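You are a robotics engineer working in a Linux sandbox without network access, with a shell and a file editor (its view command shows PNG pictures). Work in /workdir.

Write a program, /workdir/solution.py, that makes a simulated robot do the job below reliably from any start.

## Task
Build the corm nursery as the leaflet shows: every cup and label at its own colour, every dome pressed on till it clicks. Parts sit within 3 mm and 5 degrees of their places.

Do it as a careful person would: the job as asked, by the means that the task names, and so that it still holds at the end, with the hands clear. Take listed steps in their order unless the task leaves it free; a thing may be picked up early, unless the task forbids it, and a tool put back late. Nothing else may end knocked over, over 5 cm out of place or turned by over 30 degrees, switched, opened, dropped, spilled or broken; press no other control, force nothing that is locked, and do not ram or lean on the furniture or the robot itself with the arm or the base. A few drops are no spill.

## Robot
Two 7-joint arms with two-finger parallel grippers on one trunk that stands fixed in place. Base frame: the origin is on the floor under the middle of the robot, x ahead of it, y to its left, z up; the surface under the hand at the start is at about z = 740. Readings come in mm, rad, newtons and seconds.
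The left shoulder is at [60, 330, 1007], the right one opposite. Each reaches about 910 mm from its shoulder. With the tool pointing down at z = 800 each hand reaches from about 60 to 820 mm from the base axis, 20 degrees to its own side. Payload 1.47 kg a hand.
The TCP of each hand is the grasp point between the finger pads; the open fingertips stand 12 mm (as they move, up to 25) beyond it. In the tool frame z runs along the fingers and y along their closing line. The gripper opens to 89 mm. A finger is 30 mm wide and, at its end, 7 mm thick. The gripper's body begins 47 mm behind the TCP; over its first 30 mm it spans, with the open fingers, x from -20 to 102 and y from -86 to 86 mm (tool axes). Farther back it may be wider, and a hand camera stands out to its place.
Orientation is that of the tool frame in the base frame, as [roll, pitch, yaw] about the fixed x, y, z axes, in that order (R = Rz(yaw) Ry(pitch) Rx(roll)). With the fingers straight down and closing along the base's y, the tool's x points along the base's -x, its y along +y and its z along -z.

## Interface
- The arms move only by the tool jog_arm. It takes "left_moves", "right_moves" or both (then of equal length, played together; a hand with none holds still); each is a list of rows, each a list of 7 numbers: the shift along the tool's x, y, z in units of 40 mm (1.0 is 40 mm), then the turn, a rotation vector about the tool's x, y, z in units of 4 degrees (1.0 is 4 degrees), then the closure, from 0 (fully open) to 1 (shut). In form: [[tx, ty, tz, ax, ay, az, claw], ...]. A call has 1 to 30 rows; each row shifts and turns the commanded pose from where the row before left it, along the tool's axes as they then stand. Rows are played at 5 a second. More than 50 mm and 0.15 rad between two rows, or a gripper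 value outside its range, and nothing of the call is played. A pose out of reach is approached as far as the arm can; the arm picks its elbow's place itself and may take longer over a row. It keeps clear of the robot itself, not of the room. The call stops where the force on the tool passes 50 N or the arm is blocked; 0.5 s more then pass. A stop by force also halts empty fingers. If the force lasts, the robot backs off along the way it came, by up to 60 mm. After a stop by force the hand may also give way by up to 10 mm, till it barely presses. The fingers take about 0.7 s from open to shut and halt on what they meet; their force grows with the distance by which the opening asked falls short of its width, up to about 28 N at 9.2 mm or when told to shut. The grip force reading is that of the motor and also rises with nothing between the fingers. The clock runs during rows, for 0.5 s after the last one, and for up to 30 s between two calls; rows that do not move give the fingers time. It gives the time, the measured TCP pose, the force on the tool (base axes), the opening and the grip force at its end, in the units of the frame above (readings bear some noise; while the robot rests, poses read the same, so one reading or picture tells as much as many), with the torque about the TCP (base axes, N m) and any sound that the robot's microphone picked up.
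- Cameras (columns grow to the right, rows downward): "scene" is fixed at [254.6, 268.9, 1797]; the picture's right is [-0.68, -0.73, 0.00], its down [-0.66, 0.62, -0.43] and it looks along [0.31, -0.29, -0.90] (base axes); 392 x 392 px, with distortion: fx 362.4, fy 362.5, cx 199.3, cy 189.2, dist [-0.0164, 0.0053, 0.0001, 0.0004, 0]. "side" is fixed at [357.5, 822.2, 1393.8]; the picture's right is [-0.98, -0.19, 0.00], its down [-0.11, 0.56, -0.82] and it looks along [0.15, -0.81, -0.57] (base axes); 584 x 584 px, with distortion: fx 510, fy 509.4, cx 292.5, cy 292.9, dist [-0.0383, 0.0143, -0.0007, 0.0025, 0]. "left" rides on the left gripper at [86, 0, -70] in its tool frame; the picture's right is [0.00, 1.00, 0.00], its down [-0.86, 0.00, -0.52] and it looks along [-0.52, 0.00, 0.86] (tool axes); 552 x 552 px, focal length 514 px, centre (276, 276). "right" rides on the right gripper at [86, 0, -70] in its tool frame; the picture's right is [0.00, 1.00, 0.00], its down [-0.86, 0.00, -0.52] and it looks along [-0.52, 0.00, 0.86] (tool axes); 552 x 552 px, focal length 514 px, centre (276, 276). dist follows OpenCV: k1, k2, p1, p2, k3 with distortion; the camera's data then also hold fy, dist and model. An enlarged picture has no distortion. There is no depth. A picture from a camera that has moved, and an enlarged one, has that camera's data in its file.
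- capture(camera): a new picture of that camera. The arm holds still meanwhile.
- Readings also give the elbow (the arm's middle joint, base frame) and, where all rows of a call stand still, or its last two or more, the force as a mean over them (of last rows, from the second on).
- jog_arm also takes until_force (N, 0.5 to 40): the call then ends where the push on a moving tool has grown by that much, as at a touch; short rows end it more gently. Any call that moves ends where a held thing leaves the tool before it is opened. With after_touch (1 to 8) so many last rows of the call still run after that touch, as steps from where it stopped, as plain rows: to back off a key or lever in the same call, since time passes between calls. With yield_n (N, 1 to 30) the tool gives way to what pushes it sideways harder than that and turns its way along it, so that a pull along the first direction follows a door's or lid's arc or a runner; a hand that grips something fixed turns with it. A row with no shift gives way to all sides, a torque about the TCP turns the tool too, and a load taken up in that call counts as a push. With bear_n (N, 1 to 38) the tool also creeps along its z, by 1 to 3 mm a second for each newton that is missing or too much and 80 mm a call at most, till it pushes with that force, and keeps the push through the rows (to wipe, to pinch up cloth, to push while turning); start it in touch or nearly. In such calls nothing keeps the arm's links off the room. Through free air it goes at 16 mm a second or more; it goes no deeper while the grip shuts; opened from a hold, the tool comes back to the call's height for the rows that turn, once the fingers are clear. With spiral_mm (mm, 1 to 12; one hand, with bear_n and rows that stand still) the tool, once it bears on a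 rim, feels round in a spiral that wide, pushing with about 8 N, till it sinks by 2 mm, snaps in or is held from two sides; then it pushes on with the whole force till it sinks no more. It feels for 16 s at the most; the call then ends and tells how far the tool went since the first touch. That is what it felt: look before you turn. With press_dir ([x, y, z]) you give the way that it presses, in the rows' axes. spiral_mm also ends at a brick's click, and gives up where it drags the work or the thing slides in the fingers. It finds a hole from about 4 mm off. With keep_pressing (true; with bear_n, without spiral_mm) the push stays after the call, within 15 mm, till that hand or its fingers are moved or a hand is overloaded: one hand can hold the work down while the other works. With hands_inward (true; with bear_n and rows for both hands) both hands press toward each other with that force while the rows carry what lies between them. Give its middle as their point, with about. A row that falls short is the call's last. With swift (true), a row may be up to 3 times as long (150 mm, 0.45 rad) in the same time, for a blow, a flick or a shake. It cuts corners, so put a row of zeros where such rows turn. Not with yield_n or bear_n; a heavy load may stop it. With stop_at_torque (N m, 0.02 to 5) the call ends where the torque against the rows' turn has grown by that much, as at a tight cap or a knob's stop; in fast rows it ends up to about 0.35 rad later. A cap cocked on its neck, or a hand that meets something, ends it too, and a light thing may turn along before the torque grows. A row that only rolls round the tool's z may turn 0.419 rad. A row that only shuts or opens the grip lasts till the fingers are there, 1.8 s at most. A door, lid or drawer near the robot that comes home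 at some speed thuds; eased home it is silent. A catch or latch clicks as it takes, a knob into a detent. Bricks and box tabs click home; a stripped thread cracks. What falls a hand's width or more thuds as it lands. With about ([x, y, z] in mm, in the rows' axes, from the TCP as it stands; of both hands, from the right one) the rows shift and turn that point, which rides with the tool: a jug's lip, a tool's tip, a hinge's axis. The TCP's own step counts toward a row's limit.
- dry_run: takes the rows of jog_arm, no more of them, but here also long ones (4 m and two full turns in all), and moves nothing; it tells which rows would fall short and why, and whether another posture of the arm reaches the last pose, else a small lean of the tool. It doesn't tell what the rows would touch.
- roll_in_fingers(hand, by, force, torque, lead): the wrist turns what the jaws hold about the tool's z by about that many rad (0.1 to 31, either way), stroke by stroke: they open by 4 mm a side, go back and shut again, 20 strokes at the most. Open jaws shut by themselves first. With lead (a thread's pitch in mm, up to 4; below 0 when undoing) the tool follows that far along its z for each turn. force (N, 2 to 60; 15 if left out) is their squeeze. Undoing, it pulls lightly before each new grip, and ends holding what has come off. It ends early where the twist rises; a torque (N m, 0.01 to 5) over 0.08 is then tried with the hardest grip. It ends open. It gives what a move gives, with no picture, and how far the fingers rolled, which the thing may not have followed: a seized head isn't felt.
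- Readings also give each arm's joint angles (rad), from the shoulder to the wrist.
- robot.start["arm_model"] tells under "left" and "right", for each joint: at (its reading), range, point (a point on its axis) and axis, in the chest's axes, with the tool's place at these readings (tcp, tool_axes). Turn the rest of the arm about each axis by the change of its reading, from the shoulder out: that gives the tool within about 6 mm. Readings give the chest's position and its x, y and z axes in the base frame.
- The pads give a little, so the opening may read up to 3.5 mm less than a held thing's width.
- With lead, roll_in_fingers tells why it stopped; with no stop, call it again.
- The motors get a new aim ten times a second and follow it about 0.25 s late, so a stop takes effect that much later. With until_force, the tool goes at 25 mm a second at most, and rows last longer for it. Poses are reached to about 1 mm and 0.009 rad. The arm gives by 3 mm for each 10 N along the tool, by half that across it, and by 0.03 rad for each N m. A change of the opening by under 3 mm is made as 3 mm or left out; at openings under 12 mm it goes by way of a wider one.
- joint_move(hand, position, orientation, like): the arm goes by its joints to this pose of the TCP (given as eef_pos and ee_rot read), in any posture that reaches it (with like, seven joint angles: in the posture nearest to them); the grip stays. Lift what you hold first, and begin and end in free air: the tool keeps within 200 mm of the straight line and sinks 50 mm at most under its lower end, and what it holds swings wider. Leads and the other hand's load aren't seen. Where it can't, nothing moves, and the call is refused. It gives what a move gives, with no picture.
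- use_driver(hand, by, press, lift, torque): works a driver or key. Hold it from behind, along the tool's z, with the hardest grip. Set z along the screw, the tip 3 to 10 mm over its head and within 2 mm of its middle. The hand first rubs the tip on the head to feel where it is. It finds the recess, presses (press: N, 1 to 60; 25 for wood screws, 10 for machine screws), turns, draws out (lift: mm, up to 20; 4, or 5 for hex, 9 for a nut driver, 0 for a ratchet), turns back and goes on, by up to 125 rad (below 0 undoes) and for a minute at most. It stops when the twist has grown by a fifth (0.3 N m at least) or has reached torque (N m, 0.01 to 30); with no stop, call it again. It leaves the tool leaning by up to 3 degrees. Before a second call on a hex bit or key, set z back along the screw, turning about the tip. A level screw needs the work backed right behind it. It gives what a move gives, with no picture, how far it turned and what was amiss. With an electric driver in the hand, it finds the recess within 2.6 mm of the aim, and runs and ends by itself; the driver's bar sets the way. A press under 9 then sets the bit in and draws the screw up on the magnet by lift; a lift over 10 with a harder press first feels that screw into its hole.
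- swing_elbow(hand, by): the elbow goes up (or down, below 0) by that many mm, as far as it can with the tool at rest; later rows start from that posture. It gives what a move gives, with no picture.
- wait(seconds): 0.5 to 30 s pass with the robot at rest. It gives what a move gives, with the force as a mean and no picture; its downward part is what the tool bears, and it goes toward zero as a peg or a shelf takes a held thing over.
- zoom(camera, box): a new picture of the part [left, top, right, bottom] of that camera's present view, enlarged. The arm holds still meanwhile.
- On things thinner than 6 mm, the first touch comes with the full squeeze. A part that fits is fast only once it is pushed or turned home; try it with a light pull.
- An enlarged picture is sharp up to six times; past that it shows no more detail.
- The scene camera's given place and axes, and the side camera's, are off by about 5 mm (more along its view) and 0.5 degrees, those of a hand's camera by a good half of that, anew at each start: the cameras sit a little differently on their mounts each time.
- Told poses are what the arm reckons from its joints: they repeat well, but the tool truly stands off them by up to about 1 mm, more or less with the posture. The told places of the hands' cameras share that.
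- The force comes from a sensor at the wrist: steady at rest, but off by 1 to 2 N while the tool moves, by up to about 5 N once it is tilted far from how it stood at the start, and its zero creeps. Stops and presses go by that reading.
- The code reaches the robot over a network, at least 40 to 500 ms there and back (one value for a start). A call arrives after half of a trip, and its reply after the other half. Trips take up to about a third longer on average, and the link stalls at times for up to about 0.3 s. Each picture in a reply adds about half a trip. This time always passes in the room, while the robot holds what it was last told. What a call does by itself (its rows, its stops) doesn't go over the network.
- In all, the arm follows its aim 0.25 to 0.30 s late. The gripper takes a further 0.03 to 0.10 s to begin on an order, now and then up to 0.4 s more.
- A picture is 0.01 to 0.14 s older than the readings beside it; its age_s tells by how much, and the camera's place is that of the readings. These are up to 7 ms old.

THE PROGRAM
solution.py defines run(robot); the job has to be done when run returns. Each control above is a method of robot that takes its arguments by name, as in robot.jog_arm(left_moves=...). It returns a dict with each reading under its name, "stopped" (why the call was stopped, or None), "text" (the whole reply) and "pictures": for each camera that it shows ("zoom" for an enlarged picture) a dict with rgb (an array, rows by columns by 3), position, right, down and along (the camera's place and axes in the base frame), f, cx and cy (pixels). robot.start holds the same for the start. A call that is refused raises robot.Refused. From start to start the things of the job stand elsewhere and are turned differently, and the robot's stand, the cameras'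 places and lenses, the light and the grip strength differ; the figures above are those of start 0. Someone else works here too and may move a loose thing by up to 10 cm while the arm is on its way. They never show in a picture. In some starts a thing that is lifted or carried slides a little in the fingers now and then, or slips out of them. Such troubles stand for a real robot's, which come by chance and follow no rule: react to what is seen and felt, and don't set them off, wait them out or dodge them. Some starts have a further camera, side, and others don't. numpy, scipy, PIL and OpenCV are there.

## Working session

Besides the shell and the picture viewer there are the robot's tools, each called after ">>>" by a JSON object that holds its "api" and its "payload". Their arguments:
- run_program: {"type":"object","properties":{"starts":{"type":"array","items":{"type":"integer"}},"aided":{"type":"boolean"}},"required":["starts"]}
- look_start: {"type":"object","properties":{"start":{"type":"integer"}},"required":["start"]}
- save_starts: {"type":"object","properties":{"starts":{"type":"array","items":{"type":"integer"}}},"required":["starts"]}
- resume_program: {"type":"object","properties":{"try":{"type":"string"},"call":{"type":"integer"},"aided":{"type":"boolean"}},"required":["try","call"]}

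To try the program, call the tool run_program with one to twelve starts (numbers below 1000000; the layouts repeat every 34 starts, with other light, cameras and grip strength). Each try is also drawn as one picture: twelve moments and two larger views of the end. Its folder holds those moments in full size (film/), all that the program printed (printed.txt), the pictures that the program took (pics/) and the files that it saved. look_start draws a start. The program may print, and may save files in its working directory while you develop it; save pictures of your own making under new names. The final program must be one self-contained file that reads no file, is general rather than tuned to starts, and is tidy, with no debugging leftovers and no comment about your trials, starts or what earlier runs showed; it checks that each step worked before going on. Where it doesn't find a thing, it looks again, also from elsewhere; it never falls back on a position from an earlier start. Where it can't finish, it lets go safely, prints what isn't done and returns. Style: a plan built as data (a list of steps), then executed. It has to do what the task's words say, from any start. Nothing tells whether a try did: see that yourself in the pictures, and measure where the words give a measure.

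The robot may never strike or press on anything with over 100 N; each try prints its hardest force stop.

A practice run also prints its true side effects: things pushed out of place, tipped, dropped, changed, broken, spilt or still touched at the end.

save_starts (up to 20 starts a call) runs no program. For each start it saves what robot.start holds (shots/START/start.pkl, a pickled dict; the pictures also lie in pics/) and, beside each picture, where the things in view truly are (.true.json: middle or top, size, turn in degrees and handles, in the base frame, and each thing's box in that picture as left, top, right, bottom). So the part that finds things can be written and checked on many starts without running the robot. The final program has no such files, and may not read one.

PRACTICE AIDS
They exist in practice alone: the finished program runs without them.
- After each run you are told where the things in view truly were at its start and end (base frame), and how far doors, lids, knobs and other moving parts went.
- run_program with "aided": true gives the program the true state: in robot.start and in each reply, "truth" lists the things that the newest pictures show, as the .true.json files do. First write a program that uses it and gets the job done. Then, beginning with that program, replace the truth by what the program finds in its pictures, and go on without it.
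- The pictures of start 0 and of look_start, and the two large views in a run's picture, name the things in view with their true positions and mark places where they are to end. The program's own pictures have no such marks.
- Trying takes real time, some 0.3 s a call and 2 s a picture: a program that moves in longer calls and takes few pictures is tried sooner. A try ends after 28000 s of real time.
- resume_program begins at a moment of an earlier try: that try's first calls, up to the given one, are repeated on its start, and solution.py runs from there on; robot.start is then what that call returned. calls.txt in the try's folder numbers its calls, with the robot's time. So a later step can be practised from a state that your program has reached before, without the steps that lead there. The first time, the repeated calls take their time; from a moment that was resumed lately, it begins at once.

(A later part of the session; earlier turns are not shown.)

View /workdir/tmp/a.png

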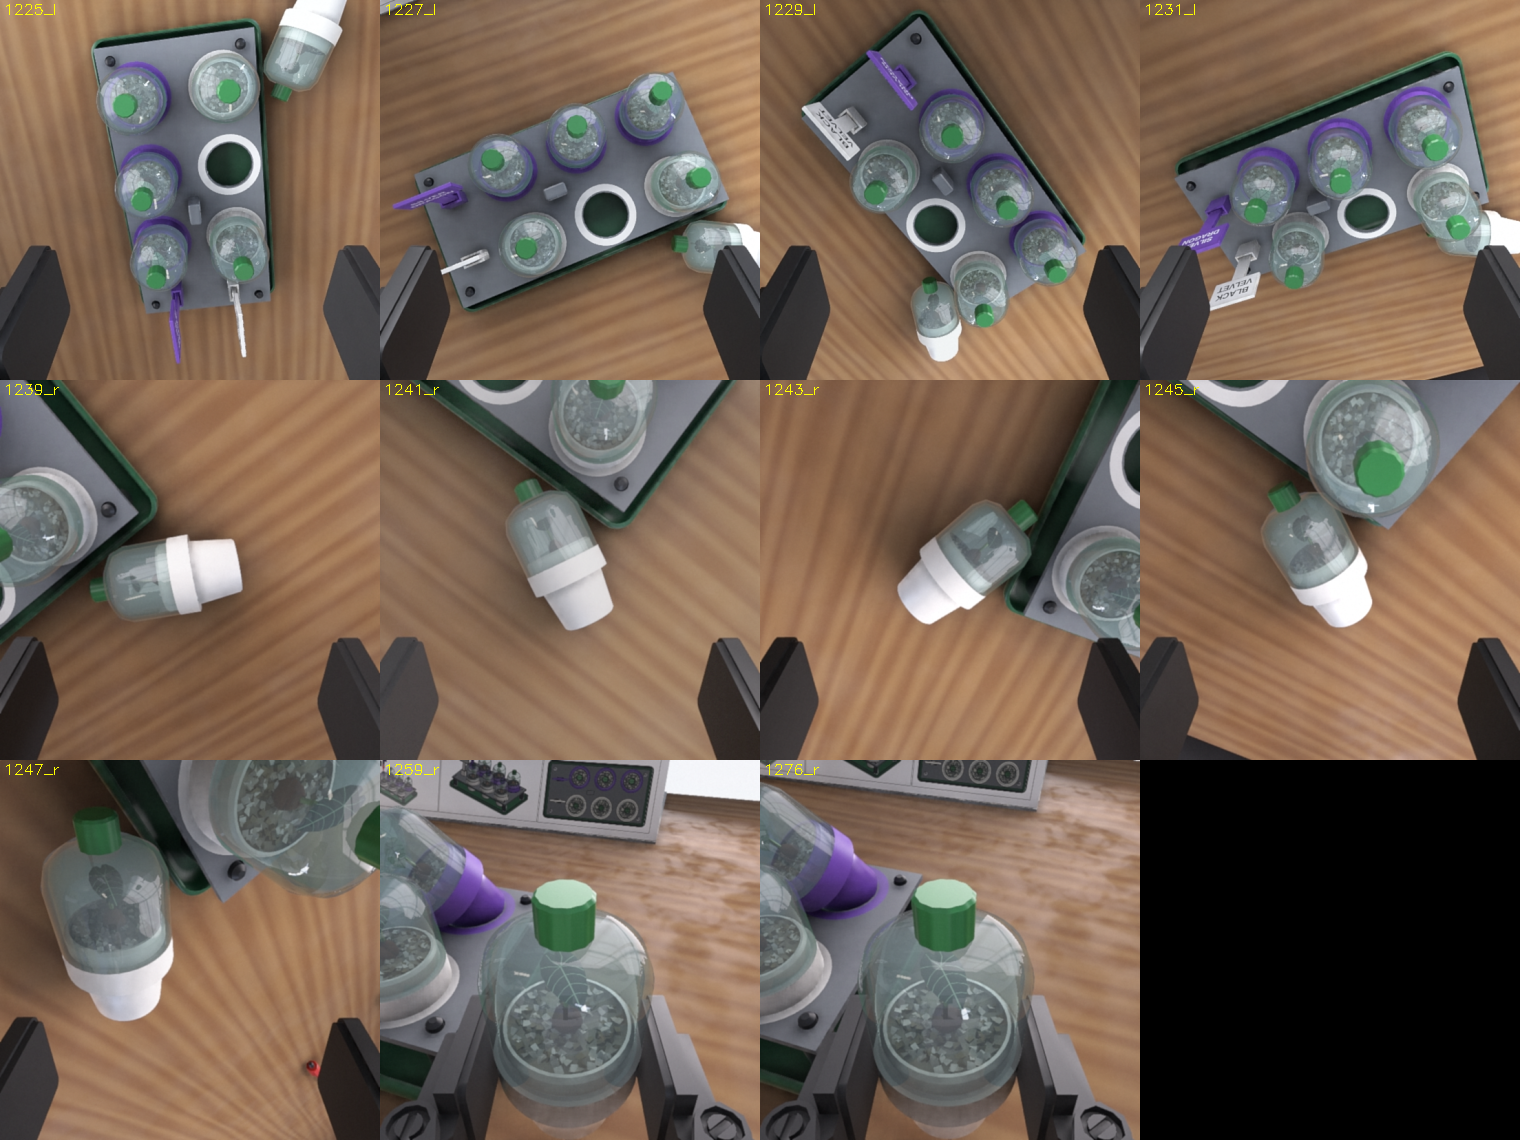

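View /workdir/tmp/b.png

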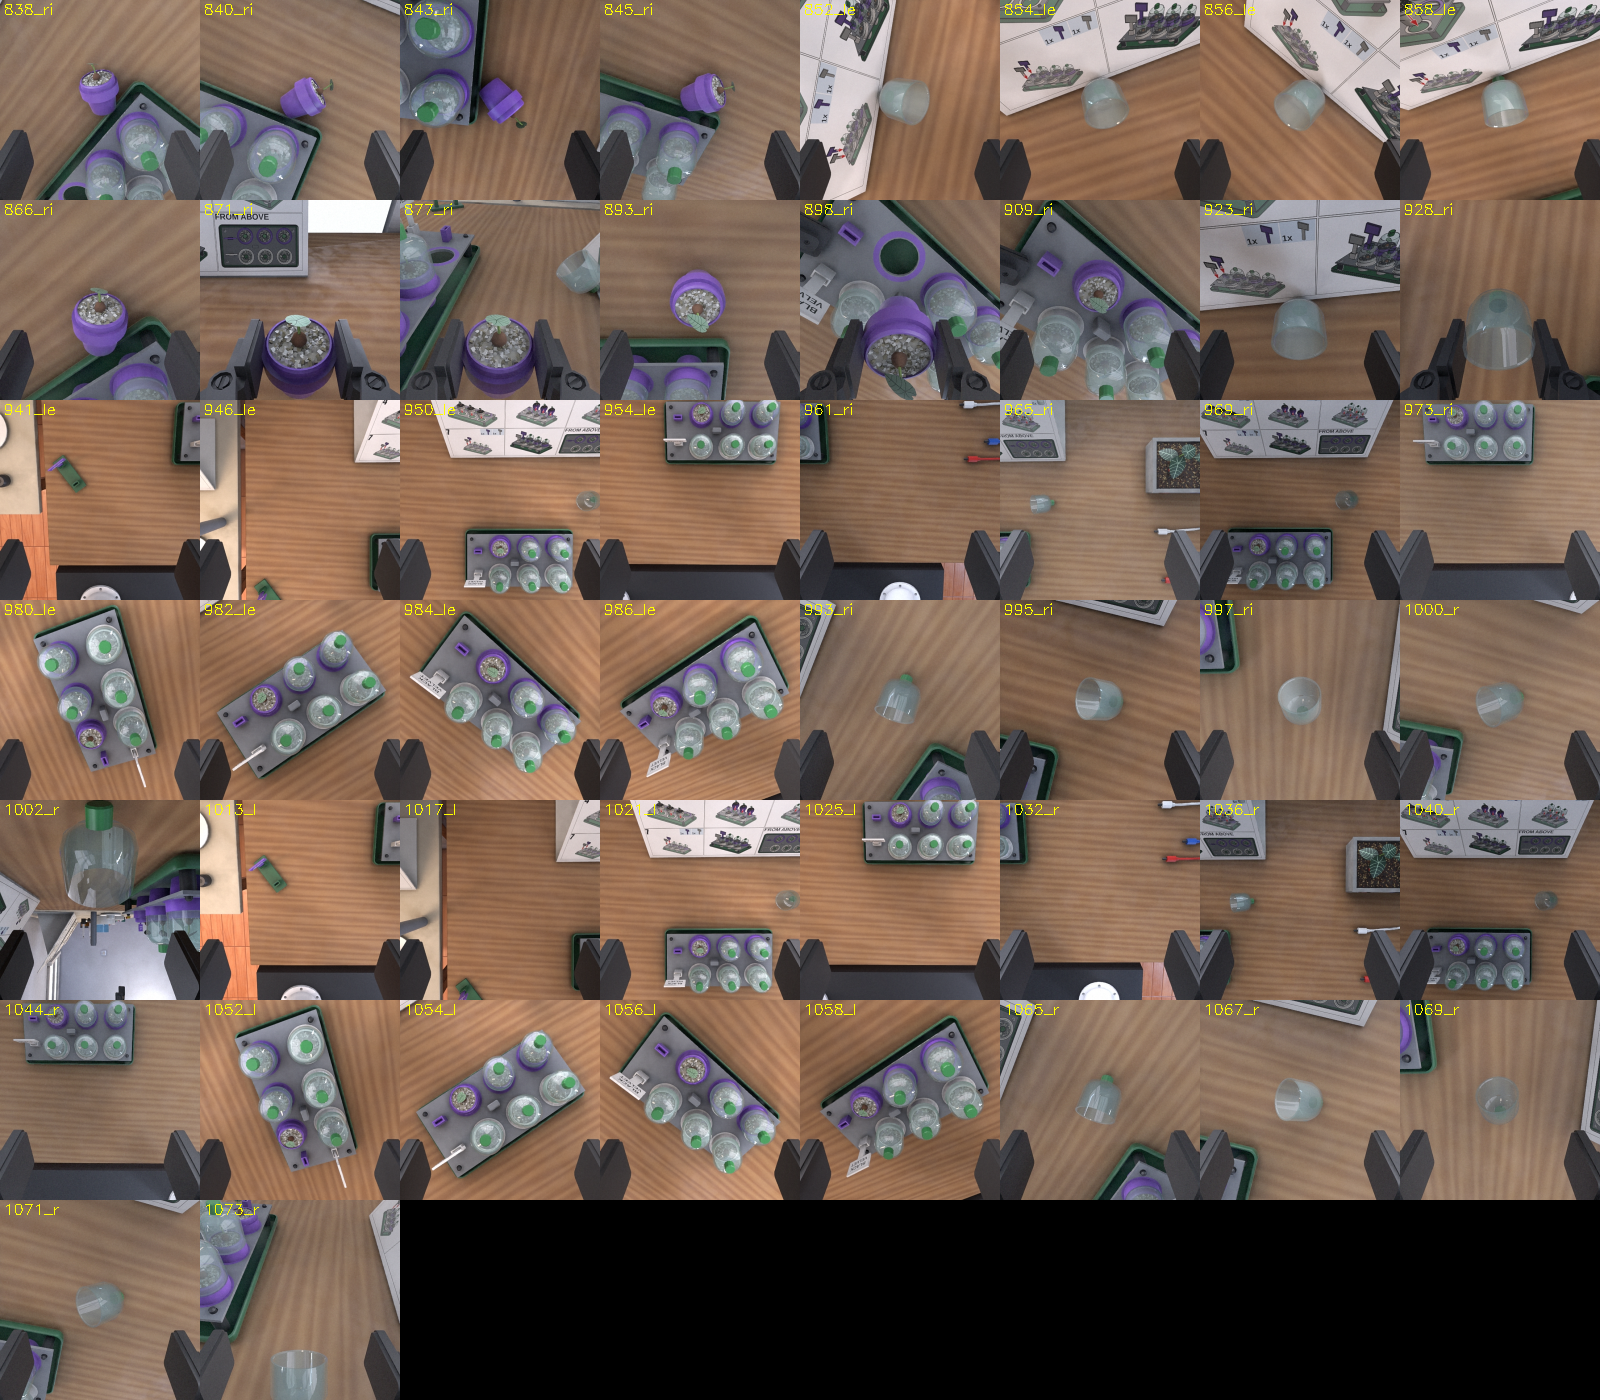

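```bash
cd /workdir; wc -l src/*.py solution.py; cat dev/build.sh; cat src/a_head.py src/b_arm.py
```

```text
    92 src/a_head.py
   237 src/b_arm.py
   203 src/c_shapes.py
   183 src/d_vision.py
   359 src/e_find.py
   167 src/f_room.py
   802 src/g_job.py
  2043 solution.py
  4086 total
#!/bin/sh
cd /workdir; cat src/[a-z]_*.py "$@" > solution.py; python3 -c "import ast;ast.parse(open('solution.py').read())"
"""Builds the corm nursery: legs, deck, white cups, purple cups, domes, labels.

Lengths are in mm and angles in degrees. Places are in the robot's base frame.
"""
from collections import Counter
from dataclasses import dataclass, field, replace
from itertools import islice, product

import cv2
import numpy as np
from scipy.optimize import least_squares
from scipy.spatial.transform import Rotation

TABLE = 740.0
UP = np.array([0.0, 0.0, 1.0])


class Trouble(Exception):
    """A step didn't work; the text tells why."""


def vec(*values):
    return np.array(values, float)


def unit(v):
    return v / np.linalg.norm(v, axis=-1, keepdims=True)


def cross(a, b):
    return vec(a[1] * b[2] - a[2] * b[1], a[2] * b[0] - a[0] * b[2], a[0] * b[1] - a[1] * b[0])


def turn(axis, degrees):
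    return Rotation.from_rotvec(np.radians(degrees) * np.asarray(axis, float)).as_matrix()


def heading(v):
    return np.degrees(np.arctan2(v[1], v[0]))


def wrap(degrees, period=360.0):
    return (degrees + period / 2) % period - period / 2


def shares(least):
    """Even steps up to 1, at least so many."""
    count = max(int(np.ceil(least)), 1)
    return np.arange(1, count + 1) / count


def tool_axes(yaw, tilt):
    """Fingers down, the camera toward yaw, the tips swung toward the camera's side by tilt."""
    return turn(UP, yaw) @ turn((0, 1, 0), -tilt) @ np.diag([1.0, -1.0, -1.0])


@dataclass(eq=False)
class Pose:
    place: np.ndarray
    axes: np.ndarray = field(default_factory=lambda: np.eye(3))

    @property
    def yaw(self):
        return heading(self.axes[:, 0])

    @property
    def lean(self):
        return np.degrees(np.arccos(np.clip(self.axes[2, 2], -1, 1)))

    def point(self, local):
        return self.place + np.asarray(local, float) @ self.axes.T

    def local(self, points):
        return (points - self.place) @ self.axes

    def moved(self, shift):
        return replace(self, place=self.place + shift)

    def drawn_back(self, distance):
        """A tool's pose, moved level and away from its camera's side."""
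        return self.moved(turn(UP, self.yaw) @ vec(-distance, 0, 0))

    def carry(self, other):
        """Other, given in this pose's frame, in the outer frame."""
        return replace(other, place=self.point(other.place), axes=self.axes @ other.axes)

    def relate(self, other):
        """Other, given in the outer frame, in this pose's frame."""
        return replace(other, place=self.local(other.place), axes=self.axes.T @ other.axes)

    def inverse(self):
        return Pose(-self.place @ self.axes, self.axes.T)


# ---------------------------------------------------------------- the arms

FULL_OPENING = 89.0
CAMERA = Pose(vec(86, 0, -70), unit(np.array([[0, 1, 0], [-0.86, 0, -0.52], [-0.52, 0, 0.86]])).T)
ROW_SHIFT, LONGEST_SHIFT, ROW_TURN, MAX_ROWS, REST_ROWS = 32.0, 46.0, 7.5, 28, 2
GIVE, SIDE_GIVE = 0.62, 0.5  # mm that the aim runs ahead of the tool for each newton of push, down and sideways
SPRAWL = 0.23  # mm that the tool creeps away from the shoulder for each newton of downward push


def tip_depth(opening):
    """How far the fingertips stand beyond the TCP."""
    swing = 35.5 - (FULL_OPENING - opening) / 2
    return np.sqrt(55.0 ** 2 - swing ** 2) - 30.0


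def aimed_at(point, distance, yaw, tilt):
    """The tool's pose from which its camera has the point in the middle of the picture."""
    axes = tool_axes(yaw, tilt)
    return Pose(point - axes @ CAMERA.point((0, 0, distance)), axes)


class Arm:
    """One arm.

    aim is its commanded pose, tool the measured one and held its load in the tool's frame.
    mate is the other arm; post is the room that the hand takes while it steadies the deck.
    heard counts the sounds that the robot has picked up.
    shortfalls are poses that the arm didn't reach, snags those at which a step went wrong.
    """

    def __init__(self, robot, side, heard):
        self.robot, self.side, self.sign, self.heard = robot, side, 1 if side == "left" else -1, heard
        model = robot.start["arm_model"][side]
        joints = np.array(model["point"], float)
        hand = np.array(model["tcp"], float) - joints[5]
        along = np.array(model["tool_axes"][2], float)
        self.shoulder = joints[0] + np.array(robot.start["chest position"], float)
        self.upper, self.fore = np.linalg.norm(joints[3] - joints[1]), np.linalg.norm(joints[5] - joints[3])
        self.crook = np.arccos(abs(unit(joints[5] - joints[3]) @ unit(vec(*model["axis"][4]))))
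        self.wrist_back = abs(hand @ along)
        self.wrist_aside = np.linalg.norm(hand - (hand @ along) * along)
        self.rest = Pose(vec(520, self.sign * 620, 1110), tool_axes(self.sign * 20, 0))
        self.read(robot.start)
        self.aim, self.claw, self.mount_error, self.idle_force = self.tool, 0.0, np.zeros(6), self.force
        self.stuck, self.shortfalls, self.snags = False, [], []
        self.held, self.hold, self.origin = None, None, None
        self.mate, self.post = None, None

    def read(self, reply):
        self.reply = reply
        self.tool = Pose(np.array(reply[self.side + "_eef_pos"], float),
                         Rotation.from_euler("xyz", reply[self.side + "_ee_rot"]).as_matrix())
        self.opening, self.force = reply[self.side + "_opening"], vec(*reply[self.side + "_force"])
        self.listen(reply)

    def listen(self, reply):
        for row in reply.get("text", "").splitlines():
            if row.startswith("heard"):
                self.heard.update(row.replace(",", " ").split()[1:])

    @property
    def load(self):
        """The held thing, where it is now."""
        return self.tool.carry(self.held)

    @property
    def held_tilt(self):
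        """The tool's tilt at which its load is upright."""
        along = self.held.axes[:, 2]
        return wrap(np.degrees(np.arctan2(along[0], -along[2])) - 45) + 45

    @property
    def push(self):
        """The force on the tool, beyond what it read in free air."""
        return self.force - self.idle_force

    @property
    def wound_up(self):
        """Whether the shoulder's or the wrist's joints have turned against each other, or the wrist may flip."""
        joints = self.reply[self.side + "_joint angles"]
        turned = max(abs(joints[n]) for n in (0, 2, 4))
        return self.stuck or (turned > 2.6 if self.held else turned > 2.1 or joints[5] < 0.1)

    def grips(self, width):
        return abs(self.opening - width) < min(3.5, width / 2)

    def bearing(self, place):
        return heading(place - self.shoulder)

    def twist(self, pose):
        """The camera's side, counted from the way the arm points; the wrist can't pass 180."""
        return wrap(pose.yaw - self.bearing(pose.place))

    def posture(self, pose):
        """With the elbow up: the wrist's place from the shoulder, and its roll, bend and twist in rad."""
        along = pose.axes[:, 2]
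        flange = pose.place - self.wrist_back * along - self.shoulder
        forearm = outward = unit(flange * (1, 1, 0))
        for _ in range(3):
            level = vec(-outward[1], outward[0], 0)
            hinge = unit(cross(forearm, along) + 1e-6 * level)
            hinge *= np.sign(hinge @ level)
            aside = cross(along, hinge)
            wrist = flange - self.wrist_aside * aside
            span, outward = np.linalg.norm(wrist), unit(wrist * (1, 1, 0))
            corner = np.arccos(np.clip((span ** 2 + self.fore ** 2 - self.upper ** 2) / (2 * span * self.fore), -1, 1))
            slope = np.arcsin(wrist[2] / span) - corner - self.crook
            forearm = np.cos(slope) * outward + np.sin(slope) * UP
        roll, twist = np.arccos(np.clip([hinge @ level, aside @ pose.axes[:, 0]], -1, 1))
        return wrist, roll, np.arctan2(forearm @ aside, forearm @ along), twist

    def strain(self, pose, spare=12.0):
        """How awkward the pose is for the arm; infinite where it is out of reach or the wrist may flip."""
        wrist, roll, bend, twist = self.posture(pose)
        span = np.linalg.norm(wrist)
        if not (215 if bend > 0.2 else 290) < span < self.upper + self.fore - spare or np.hypot(*wrist[:2]) < 120:
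            return np.inf
        if np.linalg.norm(self.shoulder + wrist - self.mate.shoulder) < 275:
            return np.inf
        if roll > (1.4 if bend > 0.2 else 0.4) or twist > 2.7 or abs(self.twist(pose)) > 155:
            return np.inf
        return (twist / 2.0) ** 4 + (roll / 1.15) ** 4 + (0.3 / max(bend, 0.17)) ** 2 + (240 / span) ** 8

    def reaches(self, pose, spare=12.0):
        return self.strain(pose, spare) < np.inf

    def within_reach(self, pose):
        """The pose, drawn toward the shoulder as far as need be."""
        inward = unit((self.shoulder - pose.place) * (1, 1, 0))
        for _ in range(60):
            if np.linalg.norm(self.posture(pose)[0]) <= self.upper + self.fore - 8.0:
                break
            pose = pose.moved(4.0 * inward)
        return pose

    def path(self, start, goal, step=ROW_SHIFT):
        """Poses a row apart up to goal; the wrist turns the way in which it is free."""
        spin = self.twist(goal) - self.twist(start) + wrap(self.bearing(goal.place) - self.bearing(start.place))
        swing = Rotation.from_matrix(start.axes.T @ turn(UP, -spin) @ goal.axes).as_rotvec()
        angle = abs(spin) + np.degrees(np.linalg.norm(swing))
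        poses = [self.within_reach(Pose(
            start.place + share * (goal.place - start.place),
            turn(UP, share * spin) @ start.axes @ Rotation.from_rotvec(share * swing).as_matrix()))
            for share in shares(max(np.linalg.norm(goal.place - start.place) / step, angle / ROW_TURN))]
        return [pose.moved((1 - share) * (before.place - pose.place)) for before, pose in zip([start, *poses], poses)
                for share in shares(np.linalg.norm(pose.place - before.place) / LONGEST_SHIFT)]

    def jog(self, poses, **options):
        """Plays the poses as rows of one call; tells whether the call was stopped."""
        rows = []
        for before, pose in zip([self.aim, *poses], poses):
            step = before.relate(pose)
            swing = np.degrees(Rotation.from_matrix(step.axes).as_rotvec())
            rows.append([*(step.place / 40.0).tolist(), *(swing / 4.0).tolist(), self.claw])
        self.read(self.robot.jog_arm(**{self.side + "_moves": rows}, **options))
        stopped = bool(self.reply["stopped"])
        self.aim = replace(poses[-1], place=self.tool.place) if stopped else poses[-1]
        return stopped

    def play(self, poses):
        """Plays the poses, in as many calls as it takes, and comes to rest at the last."""
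        poses = poses + poses[-1:] * REST_ROWS
        for part in np.array_split(np.arange(len(poses)), np.ceil(len(poses) / MAX_ROWS)):
            if self.jog([poses[i] for i in part]):
                self.aim = self.tool
                raise Trouble(f"the {self.side} arm was stopped: {self.reply['stopped']}")

    def move(self, *goals):
        """Goes through free air by way of the goals, with a halt at each so that no corner is cut."""
        poses = [self.aim]
        for goal in goals:
            if np.linalg.norm(goal.place - poses[-1].place) > 0.01 or goal is goals[-1]:
                poses += poses[-1:] * REST_ROWS * (len(poses) > 1) + self.path(poses[-1], goal)
        self.play(poses[1:])
        if np.linalg.norm(self.tool.place - self.aim.place) > 2.0:
            self.aim = replace(self.aim, place=self.tool.place)
            self.play(self.path(self.aim, poses[-1]))
        shift = self.tool.place - self.aim.place
        swing = Rotation.from_matrix(self.aim.axes.T @ self.tool.axes).as_rotvec()
        if np.linalg.norm(shift) > 6.0 or np.degrees(np.linalg.norm(swing)) > 3.0:
            self.aim, self.stuck = self.tool, True
            self.shortfalls.append(poses[-1])
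            raise Trouble(f"the {self.side} arm fell short")
        self.aim = Pose(self.aim.place + 0.4 * shift, self.aim.axes @ Rotation.from_rotvec(0.4 * swing).as_matrix())
        self.idle_force = self.force

    def take_posture(self, pose):
        """Goes by the joints to a pose in free air, with the elbow up; tells whether the robot found a way."""
        bearing, twist = self.sign * np.radians([self.bearing(pose.place), self.twist(pose)])
        try:
            self.read(self.robot.joint_move(
                hand=self.side, position=pose.place.tolist(), like=[-float(bearing), 0.3, 0, 1.5, 0, 1.2, float(twist)],
                orientation=Rotation.from_matrix(pose.axes).as_euler("xyz").tolist()))
        except self.robot.Refused:
            return False
        self.aim, self.stuck = self.tool, False
        if self.reply["stopped"]:
            raise Trouble(f"the {self.side} arm was stopped: {self.reply['stopped']}")
        return True

    def lower(self, distance, step, force):
        """Goes straight down, step by step; tells whether it met something on the way."""
        poses = self.path(self.aim, self.aim.moved(-UP * distance), step)
        return any(self.jog(poses[i:i + MAX_ROWS], until_force=force) for i in range(0, len(poses), MAX_ROWS))

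    def press(self, force, rows, shift=np.zeros(3), **options):
        """Bears down with the force for so many rows, over which the hand goes sideways by the shift."""
        poses = [self.aim.moved(shift * (n + 1) / rows) for n in range(rows)]
        if not self.jog(poses, bear_n=force, press_dir=(-UP @ self.aim.axes).tolist(), **options):
            height = self.tool.place[2] - GIVE * max(self.force[2], 0)
            self.aim = replace(self.aim, place=vec(*self.aim.place[:2], height))

    def lean(self, push, step=1.0):
        """Slowly brings the downward push near this one, and lets no sideways push build up."""
        outward = unit((self.tool.place - self.shoulder) * (1, 1, 0))
        shift = (self.push[2] - push) * (GIVE * UP + SPRAWL * outward) + SIDE_GIVE * self.push * (1, 1, 0)
        self.play(self.path(self.aim, self.aim.moved(shift), step))

    def ease_off(self):
        """Takes the push off bit by bit, so that the fingertips drag nothing along, and lifts them away."""
        for _ in range(10):
            if self.push[2] > 0.4:
                self.lean(0.55 * self.push[2] - 0.9, 0.12 + 0.03 * self.push[2])
        self.lean(self.push[2] - 1.5, 0.2)
        self.play(self.path(self.aim, self.aim.moved(UP * 3), 0.5))

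    def set_opening(self, opening):
        self.claw = float(np.clip(1 - opening / FULL_OPENING, 0, 1))
        self.jog([self.aim] * 3)

    def look(self):
        reply = self.robot.capture(camera=self.side)
        self.listen(reply)
        hand = Fingers(self.tool.place, self.tool.axes, opening=self.opening)
        return View(reply["pictures"][self.side], hand, self.mount_error)
```

```bash
cd /workdir; cat src/f_room.py src/c_shapes.py
```

```text
# ---------------------------------------------------------------- room for the hand


@dataclass(frozen=True)
class Hold:
    """How a part is held."""
    width: float         # between the pads
    low: float           # of the fingertips' lowest corner, over the part's foot
    sides: tuple         # of the part on which the camera may be
    release: float       # by which the fingers open to let it go
    centre: float = 0.0  # of the grip, along the part's x
    gap: float = 18.0    # by which the fingers are open as they come down
    aside: float = 0.0   # by which the pads are off the part's middle

    def pose(self, side, tilt):
        """The tool's pose in the part's frame."""
        axes, slant = tool_axes(side, tilt), np.sin(np.radians(tilt))
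        tips = vec(self.centre, 0, self.low) + turn(UP, side) @ vec(9 * slant + self.aside, 0, 15 * abs(slant))
        return Pose(tips - tip_depth(self.width) * axes[:, 2], axes)


ALL_ROUND = tuple(range(0, 360, 10))
FITTING_HOLDS = {
    "leg": Hold(16, 13, ALL_ROUND, 14),
    "deck": Hold(20, 8, (90, 270), 16, HANDLE),
    "cup": Hold(50, 29.5, ALL_ROUND, 8),
    "dome": Hold(16, 44, ALL_ROUND, 18),
    CAPPED: Hold(16, CUP_STEP + 44, ALL_ROUND, 18),
    "label": Hold(3, 58, (0, 180), 14),
}
RIGHTING_HOLDS = {
    "leg": [Hold(16, low, ALL_ROUND, 14) for low in (3, 11)],
    "cup": [Hold(50, low, ALL_ROUND, 14) for low in (20, 28)],
    "dome": [Hold(50, low, ALL_ROUND, 14) for low in (-4, 3, 12)],
    CAPPED: [Hold(50, low, ALL_ROUND, 14) for low in (24, 36)] + [FITTING_HOLDS[CAPPED]],
    "label": [Hold(44, low, (90, 270), 10) for low in (42, 50, 58)] + [Hold(3, 50, (0, 180), 14)],
}
PRESSING_GAP = 4.0  # between the fingertips and a dome's knob before they press
PRESSING_HOLDS = {tilt: Hold(0, KNOB_TOP + PRESSING_GAP, ALL_ROUND, 0, aside=11.0 * bool(tilt))
                  for tilt in (0, 8, 14, 20, 26)}
# For a kind of part and a width between the pads: the stretch of the part's axis on which it is that wide.
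GRIP_STRETCH = {("leg", 16): (6, 25), ("cup", 50): (31, 37), ("dome", 50): (6, 21), ("label", 44): (56, 72),
                ("label", 3): (56, 72), (CAPPED, 50): (31, 62), (CAPPED, 16): (87, 94)}
FITTING_TILTS, RIGHTING_TILTS = (0, 8, 14, 20, 26, 32, 40), tuple(range(-60, 181, 10))
DECK_EDGES = ((123, 0, 0), (-123, 0, 180), (-95, 58, 90), (-95, -58, -90))  # x, y and the way off the deck
HAND_GAP = 22  # kept between the two hands
TIPPING_LEAN = {"leg": 10, "deck": 10, "cup": 20, "dome": 25, CAPPED: 14}


def shifting_holds(part):
    """Holds, each with its tilts and its extra cost, for a part that is only to be moved or stood up."""
    if part.lean > 45 and part.kind in RIGHTING_HOLDS:
        return [(replace(hold, gap=gap), RIGHTING_TILTS, cost)
                for hold in RIGHTING_HOLDS[part.kind] for gap, cost in ((18, 0), (8, 3))]
    return [(replace(FITTING_HOLDS[part.kind], gap=gap, aside=aside), (-20, -10, *FITTING_TILTS), cost)
            for gap, aside, cost in ((18, 0, 0), (8, 0, 3), (8, -9, 5), (8, 9, 5))]


def hand_points(*openings, fineness=1):
    """Points on the hand's skin in the tool's frame, with the fingers at each of the openings."""
    boxes = [((-25, -50, -60), (25, 50, -47), 17), ((-40, -50, -150), (40, 50, -75), 25),
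             ((75, -15, -98), (108, 15, -65), 15), ((-57, -20, -118), (-40, 20, -80), 20),
             ((-55, -55, -260), (55, 55, -150), 37)]
    for opening in openings:
        y, tip = opening / 2, tip_depth(opening)
        finger = [((-15, y, tip - 40), (15, y + 7, tip), 8),
                  ((-10, y + 7, tip - 38), (10, y + 14, tip - 9), 10),
                  ((-10, y + 7, tip - 52), (10, y + 19, tip - 38), 14),
                  ((-8, y + 19, tip - 66), (8, y + 30, tip - 53), 16),
                  ((-8, y + 30, tip - 85), (8, y + 42, tip - 66), 19)]
        boxes += finger + [((a[0], -b[1], a[2]), (b[0], -a[1], b[2]), gap) for a, b, gap in finger]
    return np.vstack([box_points(low, high, gap / fineness) for low, high, gap in boxes])


class Relief:
    """A map of heights, to tell how far points lie under them."""

    def __init__(self, heights):
        self.maps = {0: heights.astype(np.float32)}

    @classmethod
    def of_things(cls, things):
        heights = np.full(MAP_SHAPE, TABLE)
        for thing in things:
            for cloud in corners(thing):
                cells = np.round(16 * (cloud[:, 1::-1] - MAP_CORNER[::-1]) / MAP_CELL).astype(np.int32)
                inside = cv2.fillConvexPoly(np.zeros(MAP_SHAPE, np.uint8), cv2.convexHull(cells), 1, shift=4) > 0
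                heights[inside] = np.maximum(heights[inside], cloud[:, 2].max())
        return cls(heights)

    @classmethod
    def of_clutter(cls, cells):
        """Unknown things are taken to be the taller the wider they are."""
        inward = MAP_CELL * cv2.distanceTransform(cells, cv2.DIST_L2, 3)
        return cls(TABLE + np.minimum(np.minimum(8 * inward, 60 + 2 * inward), 260))

    @classmethod
    def of_shut_hand(cls, tool):
        heights, points = np.zeros(MAP_SHAPE), tool.point(hand_points(0, fineness=3))
        np.maximum.at(heights, map_cells(points), points[:, 2])
        return cls(heights)

    def widened(self, margin):
        if margin not in self.maps:
            self.maps[margin] = cv2.dilate(self.maps[0], (np.hypot(*stencil(margin)) <= margin + 0.5).astype(np.uint8))
        return self.maps[margin]

    def overlap(self, points, margin):
        """How far the points must rise to clear all that lies within the margin of them."""
        return float((self.widened(margin)[map_cells(points)] - points[:, 2]).max())


def crowding(points, post):
    """The cost of having a hand's points so near the room that the other hand takes."""
    if post.overlap(points, HAND_GAP) > -8.0:
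        return np.inf
    return np.clip(post.overlap(points, 2 * HAND_GAP) + 40, 0, 80) / 12


def pose_cost(arm, pose, points, relief, clutter):
    """How awkward it is to bring the hand straight down to this pose; infinite where it can't be done."""
    points = pose.point(points)
    if pose.lean < 100 or relief.overlap(points, 0) > -1.0:
        return np.inf
    strain = max(arm.strain(pose), arm.strain(pose.moved(UP * 90), 6.0))
    if strain == np.inf:
        return np.inf
    tight = sum(cost * (relief.overlap(points, margin) > -1.0) for margin, cost in ((2, 20), (4, 6), (8, 2), (14, 0.7)))
    crowded = sum(cost * np.clip(clutter.overlap(points, margin) / 20, 0, 3)
                  for margin, cost in ((0, 10), (12, 3), (26, 1)))
    crowded += crowding(points, arm.mate.post) if arm.mate.post else 0.0
    snagged = sum(20 * (apart(pose, bad) < reach and np.trace(pose.axes.T @ bad.axes) > 2.5)
                  for poses, reach in ((arm.snags, 30), (arm.shortfalls, 120)) for bad in poses)
    return tight + crowded + snagged + strain + (wrap(pose.yaw) / 120) ** 2


def steadying_poses(deck):
    """Poses that bring the shut fingertips onto a free part of the deck's edge, with the hand leaning away from it."""
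    for (x, y, outward), aside, lean, side in product(DECK_EDGES, range(-60, 61, 20), (30, 40, 50, 60), (-90, 90)):
        frame = turn(UP, deck.yaw + outward + aside) @ turn((0, 1, 0), lean)
        yield Pose(deck.point((x, y, DECK_PLATE)) + frame @ vec(-7, 0, tip_depth(0)), frame @ tool_axes(side, 0))


def bite(pose, thing, hold):
    """How far within the pads' rim the fingers take a lying part's axis."""
    x, _, z = pose.local(thing.point(np.outer(np.linspace(*GRIP_STRETCH[thing.kind, hold.width], 9), UP))).T
    by_edges = thing.kind == "label" and hold.width > 6
    return np.minimum(15 - np.abs(x), tip_depth(hold.width) - z).max() + 4.0 * by_edges


def best_grip(arm, thing, hold, tilt, gap, relief, clutter):
    """The cost and the tool's pose, in the thing's frame, of the best way to have the hand on it at this tilt."""
    points, best = hand_points(hold.width, hold.width + gap), (np.inf, None)
    for side in hold.sides:
        pose, cost = thing.carry(hold.pose(side, tilt)), 0.0
        if abs(pose.axes[2, 1]) > 0.6:
            continue
        if thing.lean > 45 and thing.kind in RIGHTING_HOLDS:
            pose = pose.moved(UP * max(relief.overlap(pose.point(points), 0) + 1.2, 0.0))
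            depth = bite(pose, thing, hold)
            cost = max(8 - depth, 0) if depth > 3 else np.inf
        cost += pose_cost(arm, pose, points, relief, clutter) + 10 * abs(pose.axes[2, 1])
        if cost < best[0]:
            best = cost, thing.relate(pose)
    return best

# ---------------------------------------------------------------- the parts' shapes
# A shape is a list of solids and marks. Its origin is the middle of the part's foot.


def circle(centre, radius, gap):
    count = max(12, int(2 * np.pi * radius / gap))
    a = np.arange(count) * 2 * np.pi / count
    return (centre + radius * np.c_[np.cos(a), np.sin(a), 0 * a]), np.c_[-np.sin(a), np.cos(a), 0 * a]


def line(start, end, gap):
    count = max(3, int(np.linalg.norm(end - start) / gap))
    share = (np.arange(count)[:, None] + 1.0) / (count + 1)
    return start + share * (end - start), np.tile(unit(end - start), (count, 1))


def box_points(low, high, gap):
    steps = [np.linspace(a, b, int(np.ceil((b - a) / gap)) + 1) for a, b in zip(low, high)]
    points = np.stack(np.meshgrid(*steps), -1).reshape(-1, 3)
    return points[((points == low) | (points == high)).any(1)]


class Lathe:
    """A solid of revolution from (radius, height) corners; rims names those that show as circles."""

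    def __init__(self, corners, rims, at=(0, 0, 0), opaque=True):
        self.corners, self.rims, self.at, self.opaque = np.array(corners, float), rims, vec(*at), opaque

    def skin(self):
        return np.vstack([circle(self.at + UP * height, radius, 6.0)[0] for radius, height in self.corners])

    def edges(self, eye, gap):
        found = [circle(self.at + UP * self.corners[i, 1], self.corners[i, 0], gap) for i in self.rims]
        eye = eye - self.at
        slopes = np.diff(self.corners, axis=0)
        for i in set(range(1, len(slopes))) - set(self.rims):
            points, tangents = circle(UP * self.corners[i, 1], self.corners[i, 0], gap)
            outward, height = (np.cross(tangents, UP) * (eye - points)).sum(1), eye[2] - self.corners[i, 1]
            below, above = (dz * outward - dr * height > 0 for dr, dz in slopes[i - 1:i + 1])
            found.append((self.at + points[below != above], tangents[below != above]))
        for (r0, z0), (r1, z1) in zip(self.corners, self.corners[1:]):
            if z1 - z0 < 2.0:
                continue
            cosine = (r0 + (r1 - r0) / (z1 - z0) * (eye[2] - z0)) / max(np.hypot(*eye[:2]), 1e-6)
            for sign in (-1, 1) if abs(cosine) < 0.9 else ():
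                a = np.arctan2(eye[1], eye[0]) + sign * np.arccos(cosine)
                out = vec(np.cos(a), np.sin(a), 0)
                found.append(line(self.at + r0 * out + z0 * UP, self.at + r1 * out + z1 * UP, gap))
        return found

    def hides(self, points, eye):
        hidden = np.zeros(len(points), bool)
        if not self.opaque:
            return hidden
        start, way = points - self.at, unit(eye - points)
        radii, heights = self.corners.T
        middle = UP * heights.mean() - start
        nearest = (middle * way).sum(1)
        size = np.hypot(radii.max(), np.abs(heights - heights.mean()).max())
        near = np.flatnonzero(np.linalg.norm(middle - nearest[:, None] * way, axis=1) < size)
        steps = np.maximum(nearest[near, None] - size, 0.6) + np.linspace(0, 2 * size, 50)
        probe = start[near, None] + steps[..., None] * way[near, None]
        radius = np.interp(probe[..., 2], heights + 1e-6 * np.arange(len(heights)), radii, left=0, right=0)
        hidden[near] = (np.hypot(probe[..., 0], probe[..., 1]) < radius - 0.15).any(1)
        return hidden


class Block:
    """A box between two corners."""

    def __init__(self, low, high, shows=True):
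        self.low, self.high, self.shows = np.minimum(vec(*low), high), np.maximum(vec(*low), high), shows

    def skin(self):
        return box_points(self.low, self.high, 14.0)

    def edges(self, eye, gap):
        found = []
        for axis in range(3) if self.shows else ():
            for first, second in ((0, 0), (0, 1), (1, 0), (1, 1)):
                start = np.where(np.roll([0, first, second], axis), self.high, self.low)
                end = start.copy()
                end[axis] = self.high[axis]
                found.append(line(start, end, gap))
        return found

    def hides(self, points, eye):
        way = eye - points + 1e-9
        a, b = (self.low + 0.05 - points) / way, (self.high - 0.05 - points) / way
        enter, leave = np.minimum(a, b).max(1), np.maximum(a, b).min(1)
        return (enter < leave) & (leave > 0) & (enter < 1)


class Marks:
    """Circles (x, y, z, radius) and rectangles (x, y, z, half length, half width, corner) on level faces."""

    def __init__(self, circles=(), rectangles=()):
        self.circles, self.rectangles = circles, rectangles

    def skin(self):
        return np.zeros((0, 3))

    def edges(self, eye, gap):
        found = [circle(vec(x, y, z), radius, gap) for x, y, z, radius in self.circles]
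        for x, y, z, a, b, corner in self.rectangles:
            for s in (-1, 1):
                found.append(line(vec(x - a + corner, y + s * b, z), vec(x + a - corner, y + s * b, z), gap))
                found.append(line(vec(x + s * a, y - b + corner, z), vec(x + s * a, y + b - corner, z), gap))
        return found

    def hides(self, points, eye):
        return np.zeros(len(points), bool)


PEGS = [(x, y) for x in (-121.0, 121.0) for y in (-54.0, 54.0)]
RINGS = {"white": [(x, -36.0) for x in (-50.0, 20.0, 90.0)], "purple": [(x, 36.0) for x in (-50.0, 20.0, 90.0)]}
SOCKETS = {"white": (-103.0, -27.5), "purple": (-103.0, 27.5)}
STAND_SLOTS = [(0.0, y, 8.0) for y in (-30.0, 30.0)]
HANDLE = -15.0
CAPPED = "capped cup"  # a cup that has left its ring with its dome clicked on
BASE_FLOOR, LEG_SHOULDER, DECK_PLATE, CUP_FLANGE, CUP_STEP, KNOB_TOP = 6.0, 31.0, 4.0, 28.0, 41.0, 55.0

SHAPES = {
    "base": [Marks(rectangles=[(0, 0, 15.5, 142.2, 75.2, 13), (0, 0, 15.5, 139, 72, 11), (0, 0, 1, 141.6, 74.6, 13)]),
             Block((-141.5, -74.5, 0), (141.5, 74.5, 5.9), shows=False),
             *[Lathe([(4, 6), (4, 18.3), (2.3, 20)], (0, 1, 2), (x, y, 0)) for x, y in PEGS]],
    "leg": [Lathe([(8, 0), (8, 31), (3.8, 31), (3.8, 37.5), (1.9, 40)], (0, 1, 2, 3, 4))],
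    "deck": [Marks([(x, y, 4, r) for row in RINGS.values() for x, y in row for r in (22.2, 28.5)]
                   + [(x, y, 4, 4.4) for x, y in PEGS],
                   [(0, 0, 4, 132, 66, 0)] + [(x, y, 24, a, b, 0) for x, y in SOCKETS.values()
                                              for a, b in ((9.5, 5), (7.8, 3.3))]),
             Block((-132, -66, 0), (132, 66, 4), shows=False),
             Block((HANDLE - 10, -5, 4), (HANDLE + 10, 5, 28), shows=False),
             *[Block((x - 9.5, y - 5, 4), (x + 9.5, y + 5, 24), shows=False) for x, y in SOCKETS.values()]],
    "cup": [Lathe([(17, 0), (20.3, 27), (25, 27), (25, 41), (22, 41), (22, 47.5), (20.7, 49), (19.5, 49)],
                  (0, 2, 3, 5, 7))],
    "dome": [Lathe([(7.9, 43), (7.9, 53.5), (7, 55)], (0, 2)),
             Lathe([(25, 0), (25, 27), (24.2, 32.7), (21.8, 37.6), (18.2, 40.9), (14, 42)], (0,), opaque=False)],
    "label": [Block((-4.5, -1.2, 0), (4.5, 1.2, 2.5), shows=False), Block((-6, -1.5, 2.5), (6, 1.5, 50)),
              Block((-21.8, -1.5, 50.2), (21.8, 1.5, 78))],
    "stand": [Marks(rectangles=[(0, 0, 7.5, 18, 50, 3)]),
              *[Block((-9.5, y - 5, 8), (9.5, y + 5, 28), shows=False) for _, y, _ in STAND_SLOTS]],
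}
SHAPES["peg"] = [Lathe([(4, 0), (4, 12.3), (2.3, 14)], (0, 1, 2))]
SHAPES["dull dome"] = [Lathe(solid.corners, solid.rims) for solid in SHAPES["dome"]]
SHAPES[CAPPED] = [Lathe([*SHAPES["cup"][0].corners[:3], *SHAPES["dome"][1].corners + (0, CUP_STEP)], (0, 2, 3)),
                  Lathe(SHAPES["dome"][0].corners + (0, CUP_STEP), (0, 2))]
SHAPES["frame"] = SHAPES["base"][:2] + [Lathe(SHAPES["leg"][0].corners, (0, 1, 2, 3, 4), (x, y, BASE_FLOOR))
                                        for x, y in PEGS]

# Room that each part takes: (x, y, half length, half width, rounding, height).
ROOM = {
    "base": [(0, 0, 142, 75, 0, 6), *[(0, y, 140, 0, 2, 16) for y in (-73, 73)],
             *[(x, 0, 0, 73, 2, 16) for x in (-140, 140)], *[(x, y, 0, 0, 4, 20) for x, y in PEGS]],
    "leg": [(0, 0, 0, 0, 8, 40)],
    "deck": [(0, 0, 132, 66, 0, 4), (HANDLE, 0, 10, 5, 0, 28), *[(x, y, 9.5, 5, 0, 24) for x, y in SOCKETS.values()]],
    "cup": [(0, 0, 0, 0, 25, 49), (0, 0, 0, 0, 18, 72)],
    "dome": [(0, 0, 0, 0, 25, 42), (0, 0, 0, 0, 8, 56)],
    CAPPED: [(0, 0, 0, 0, 25, 83), (0, 0, 0, 0, 8, 97)],
    "label": [(0, 0, 22, 2, 0, 78)],
    "stand": [(0, 0, 18, 50, 0, 8), *[(0, y, 9.5, 5, 0, 30) for y in (-30, 30)]],
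}


@dataclass(eq=False)
class Thing(Pose):
    kind: str = None
    colour: str = None
    match: float = 0.0
    stray: bool = False

    @property
    def shape(self):
        return SHAPES[self.kind]

    @property
    def sort(self):
        return self.kind, self.colour

    @property
    def made_of(self):
        return [("cup", self.colour), ("dome", None)] if self.kind == CAPPED else [self.sort]

    @property
    def skin(self):
        """Points all over the thing."""
        return self.point(np.vstack([solid.skin() for solid in self.shape]))

    @property
    def lowest(self):
        return self.skin[:, 2].min()


@dataclass(eq=False)
class Fingers(Thing):
    opening: float = FULL_OPENING

    @property
    def shape(self):
        inner, tip = self.opening / 2 - 1.0, tip_depth(self.opening)
        return [Block((-17, s * inner, tip - 55), (17, s * (inner + 20), tip + 3), shows=False) for s in (-1, 1)]
```

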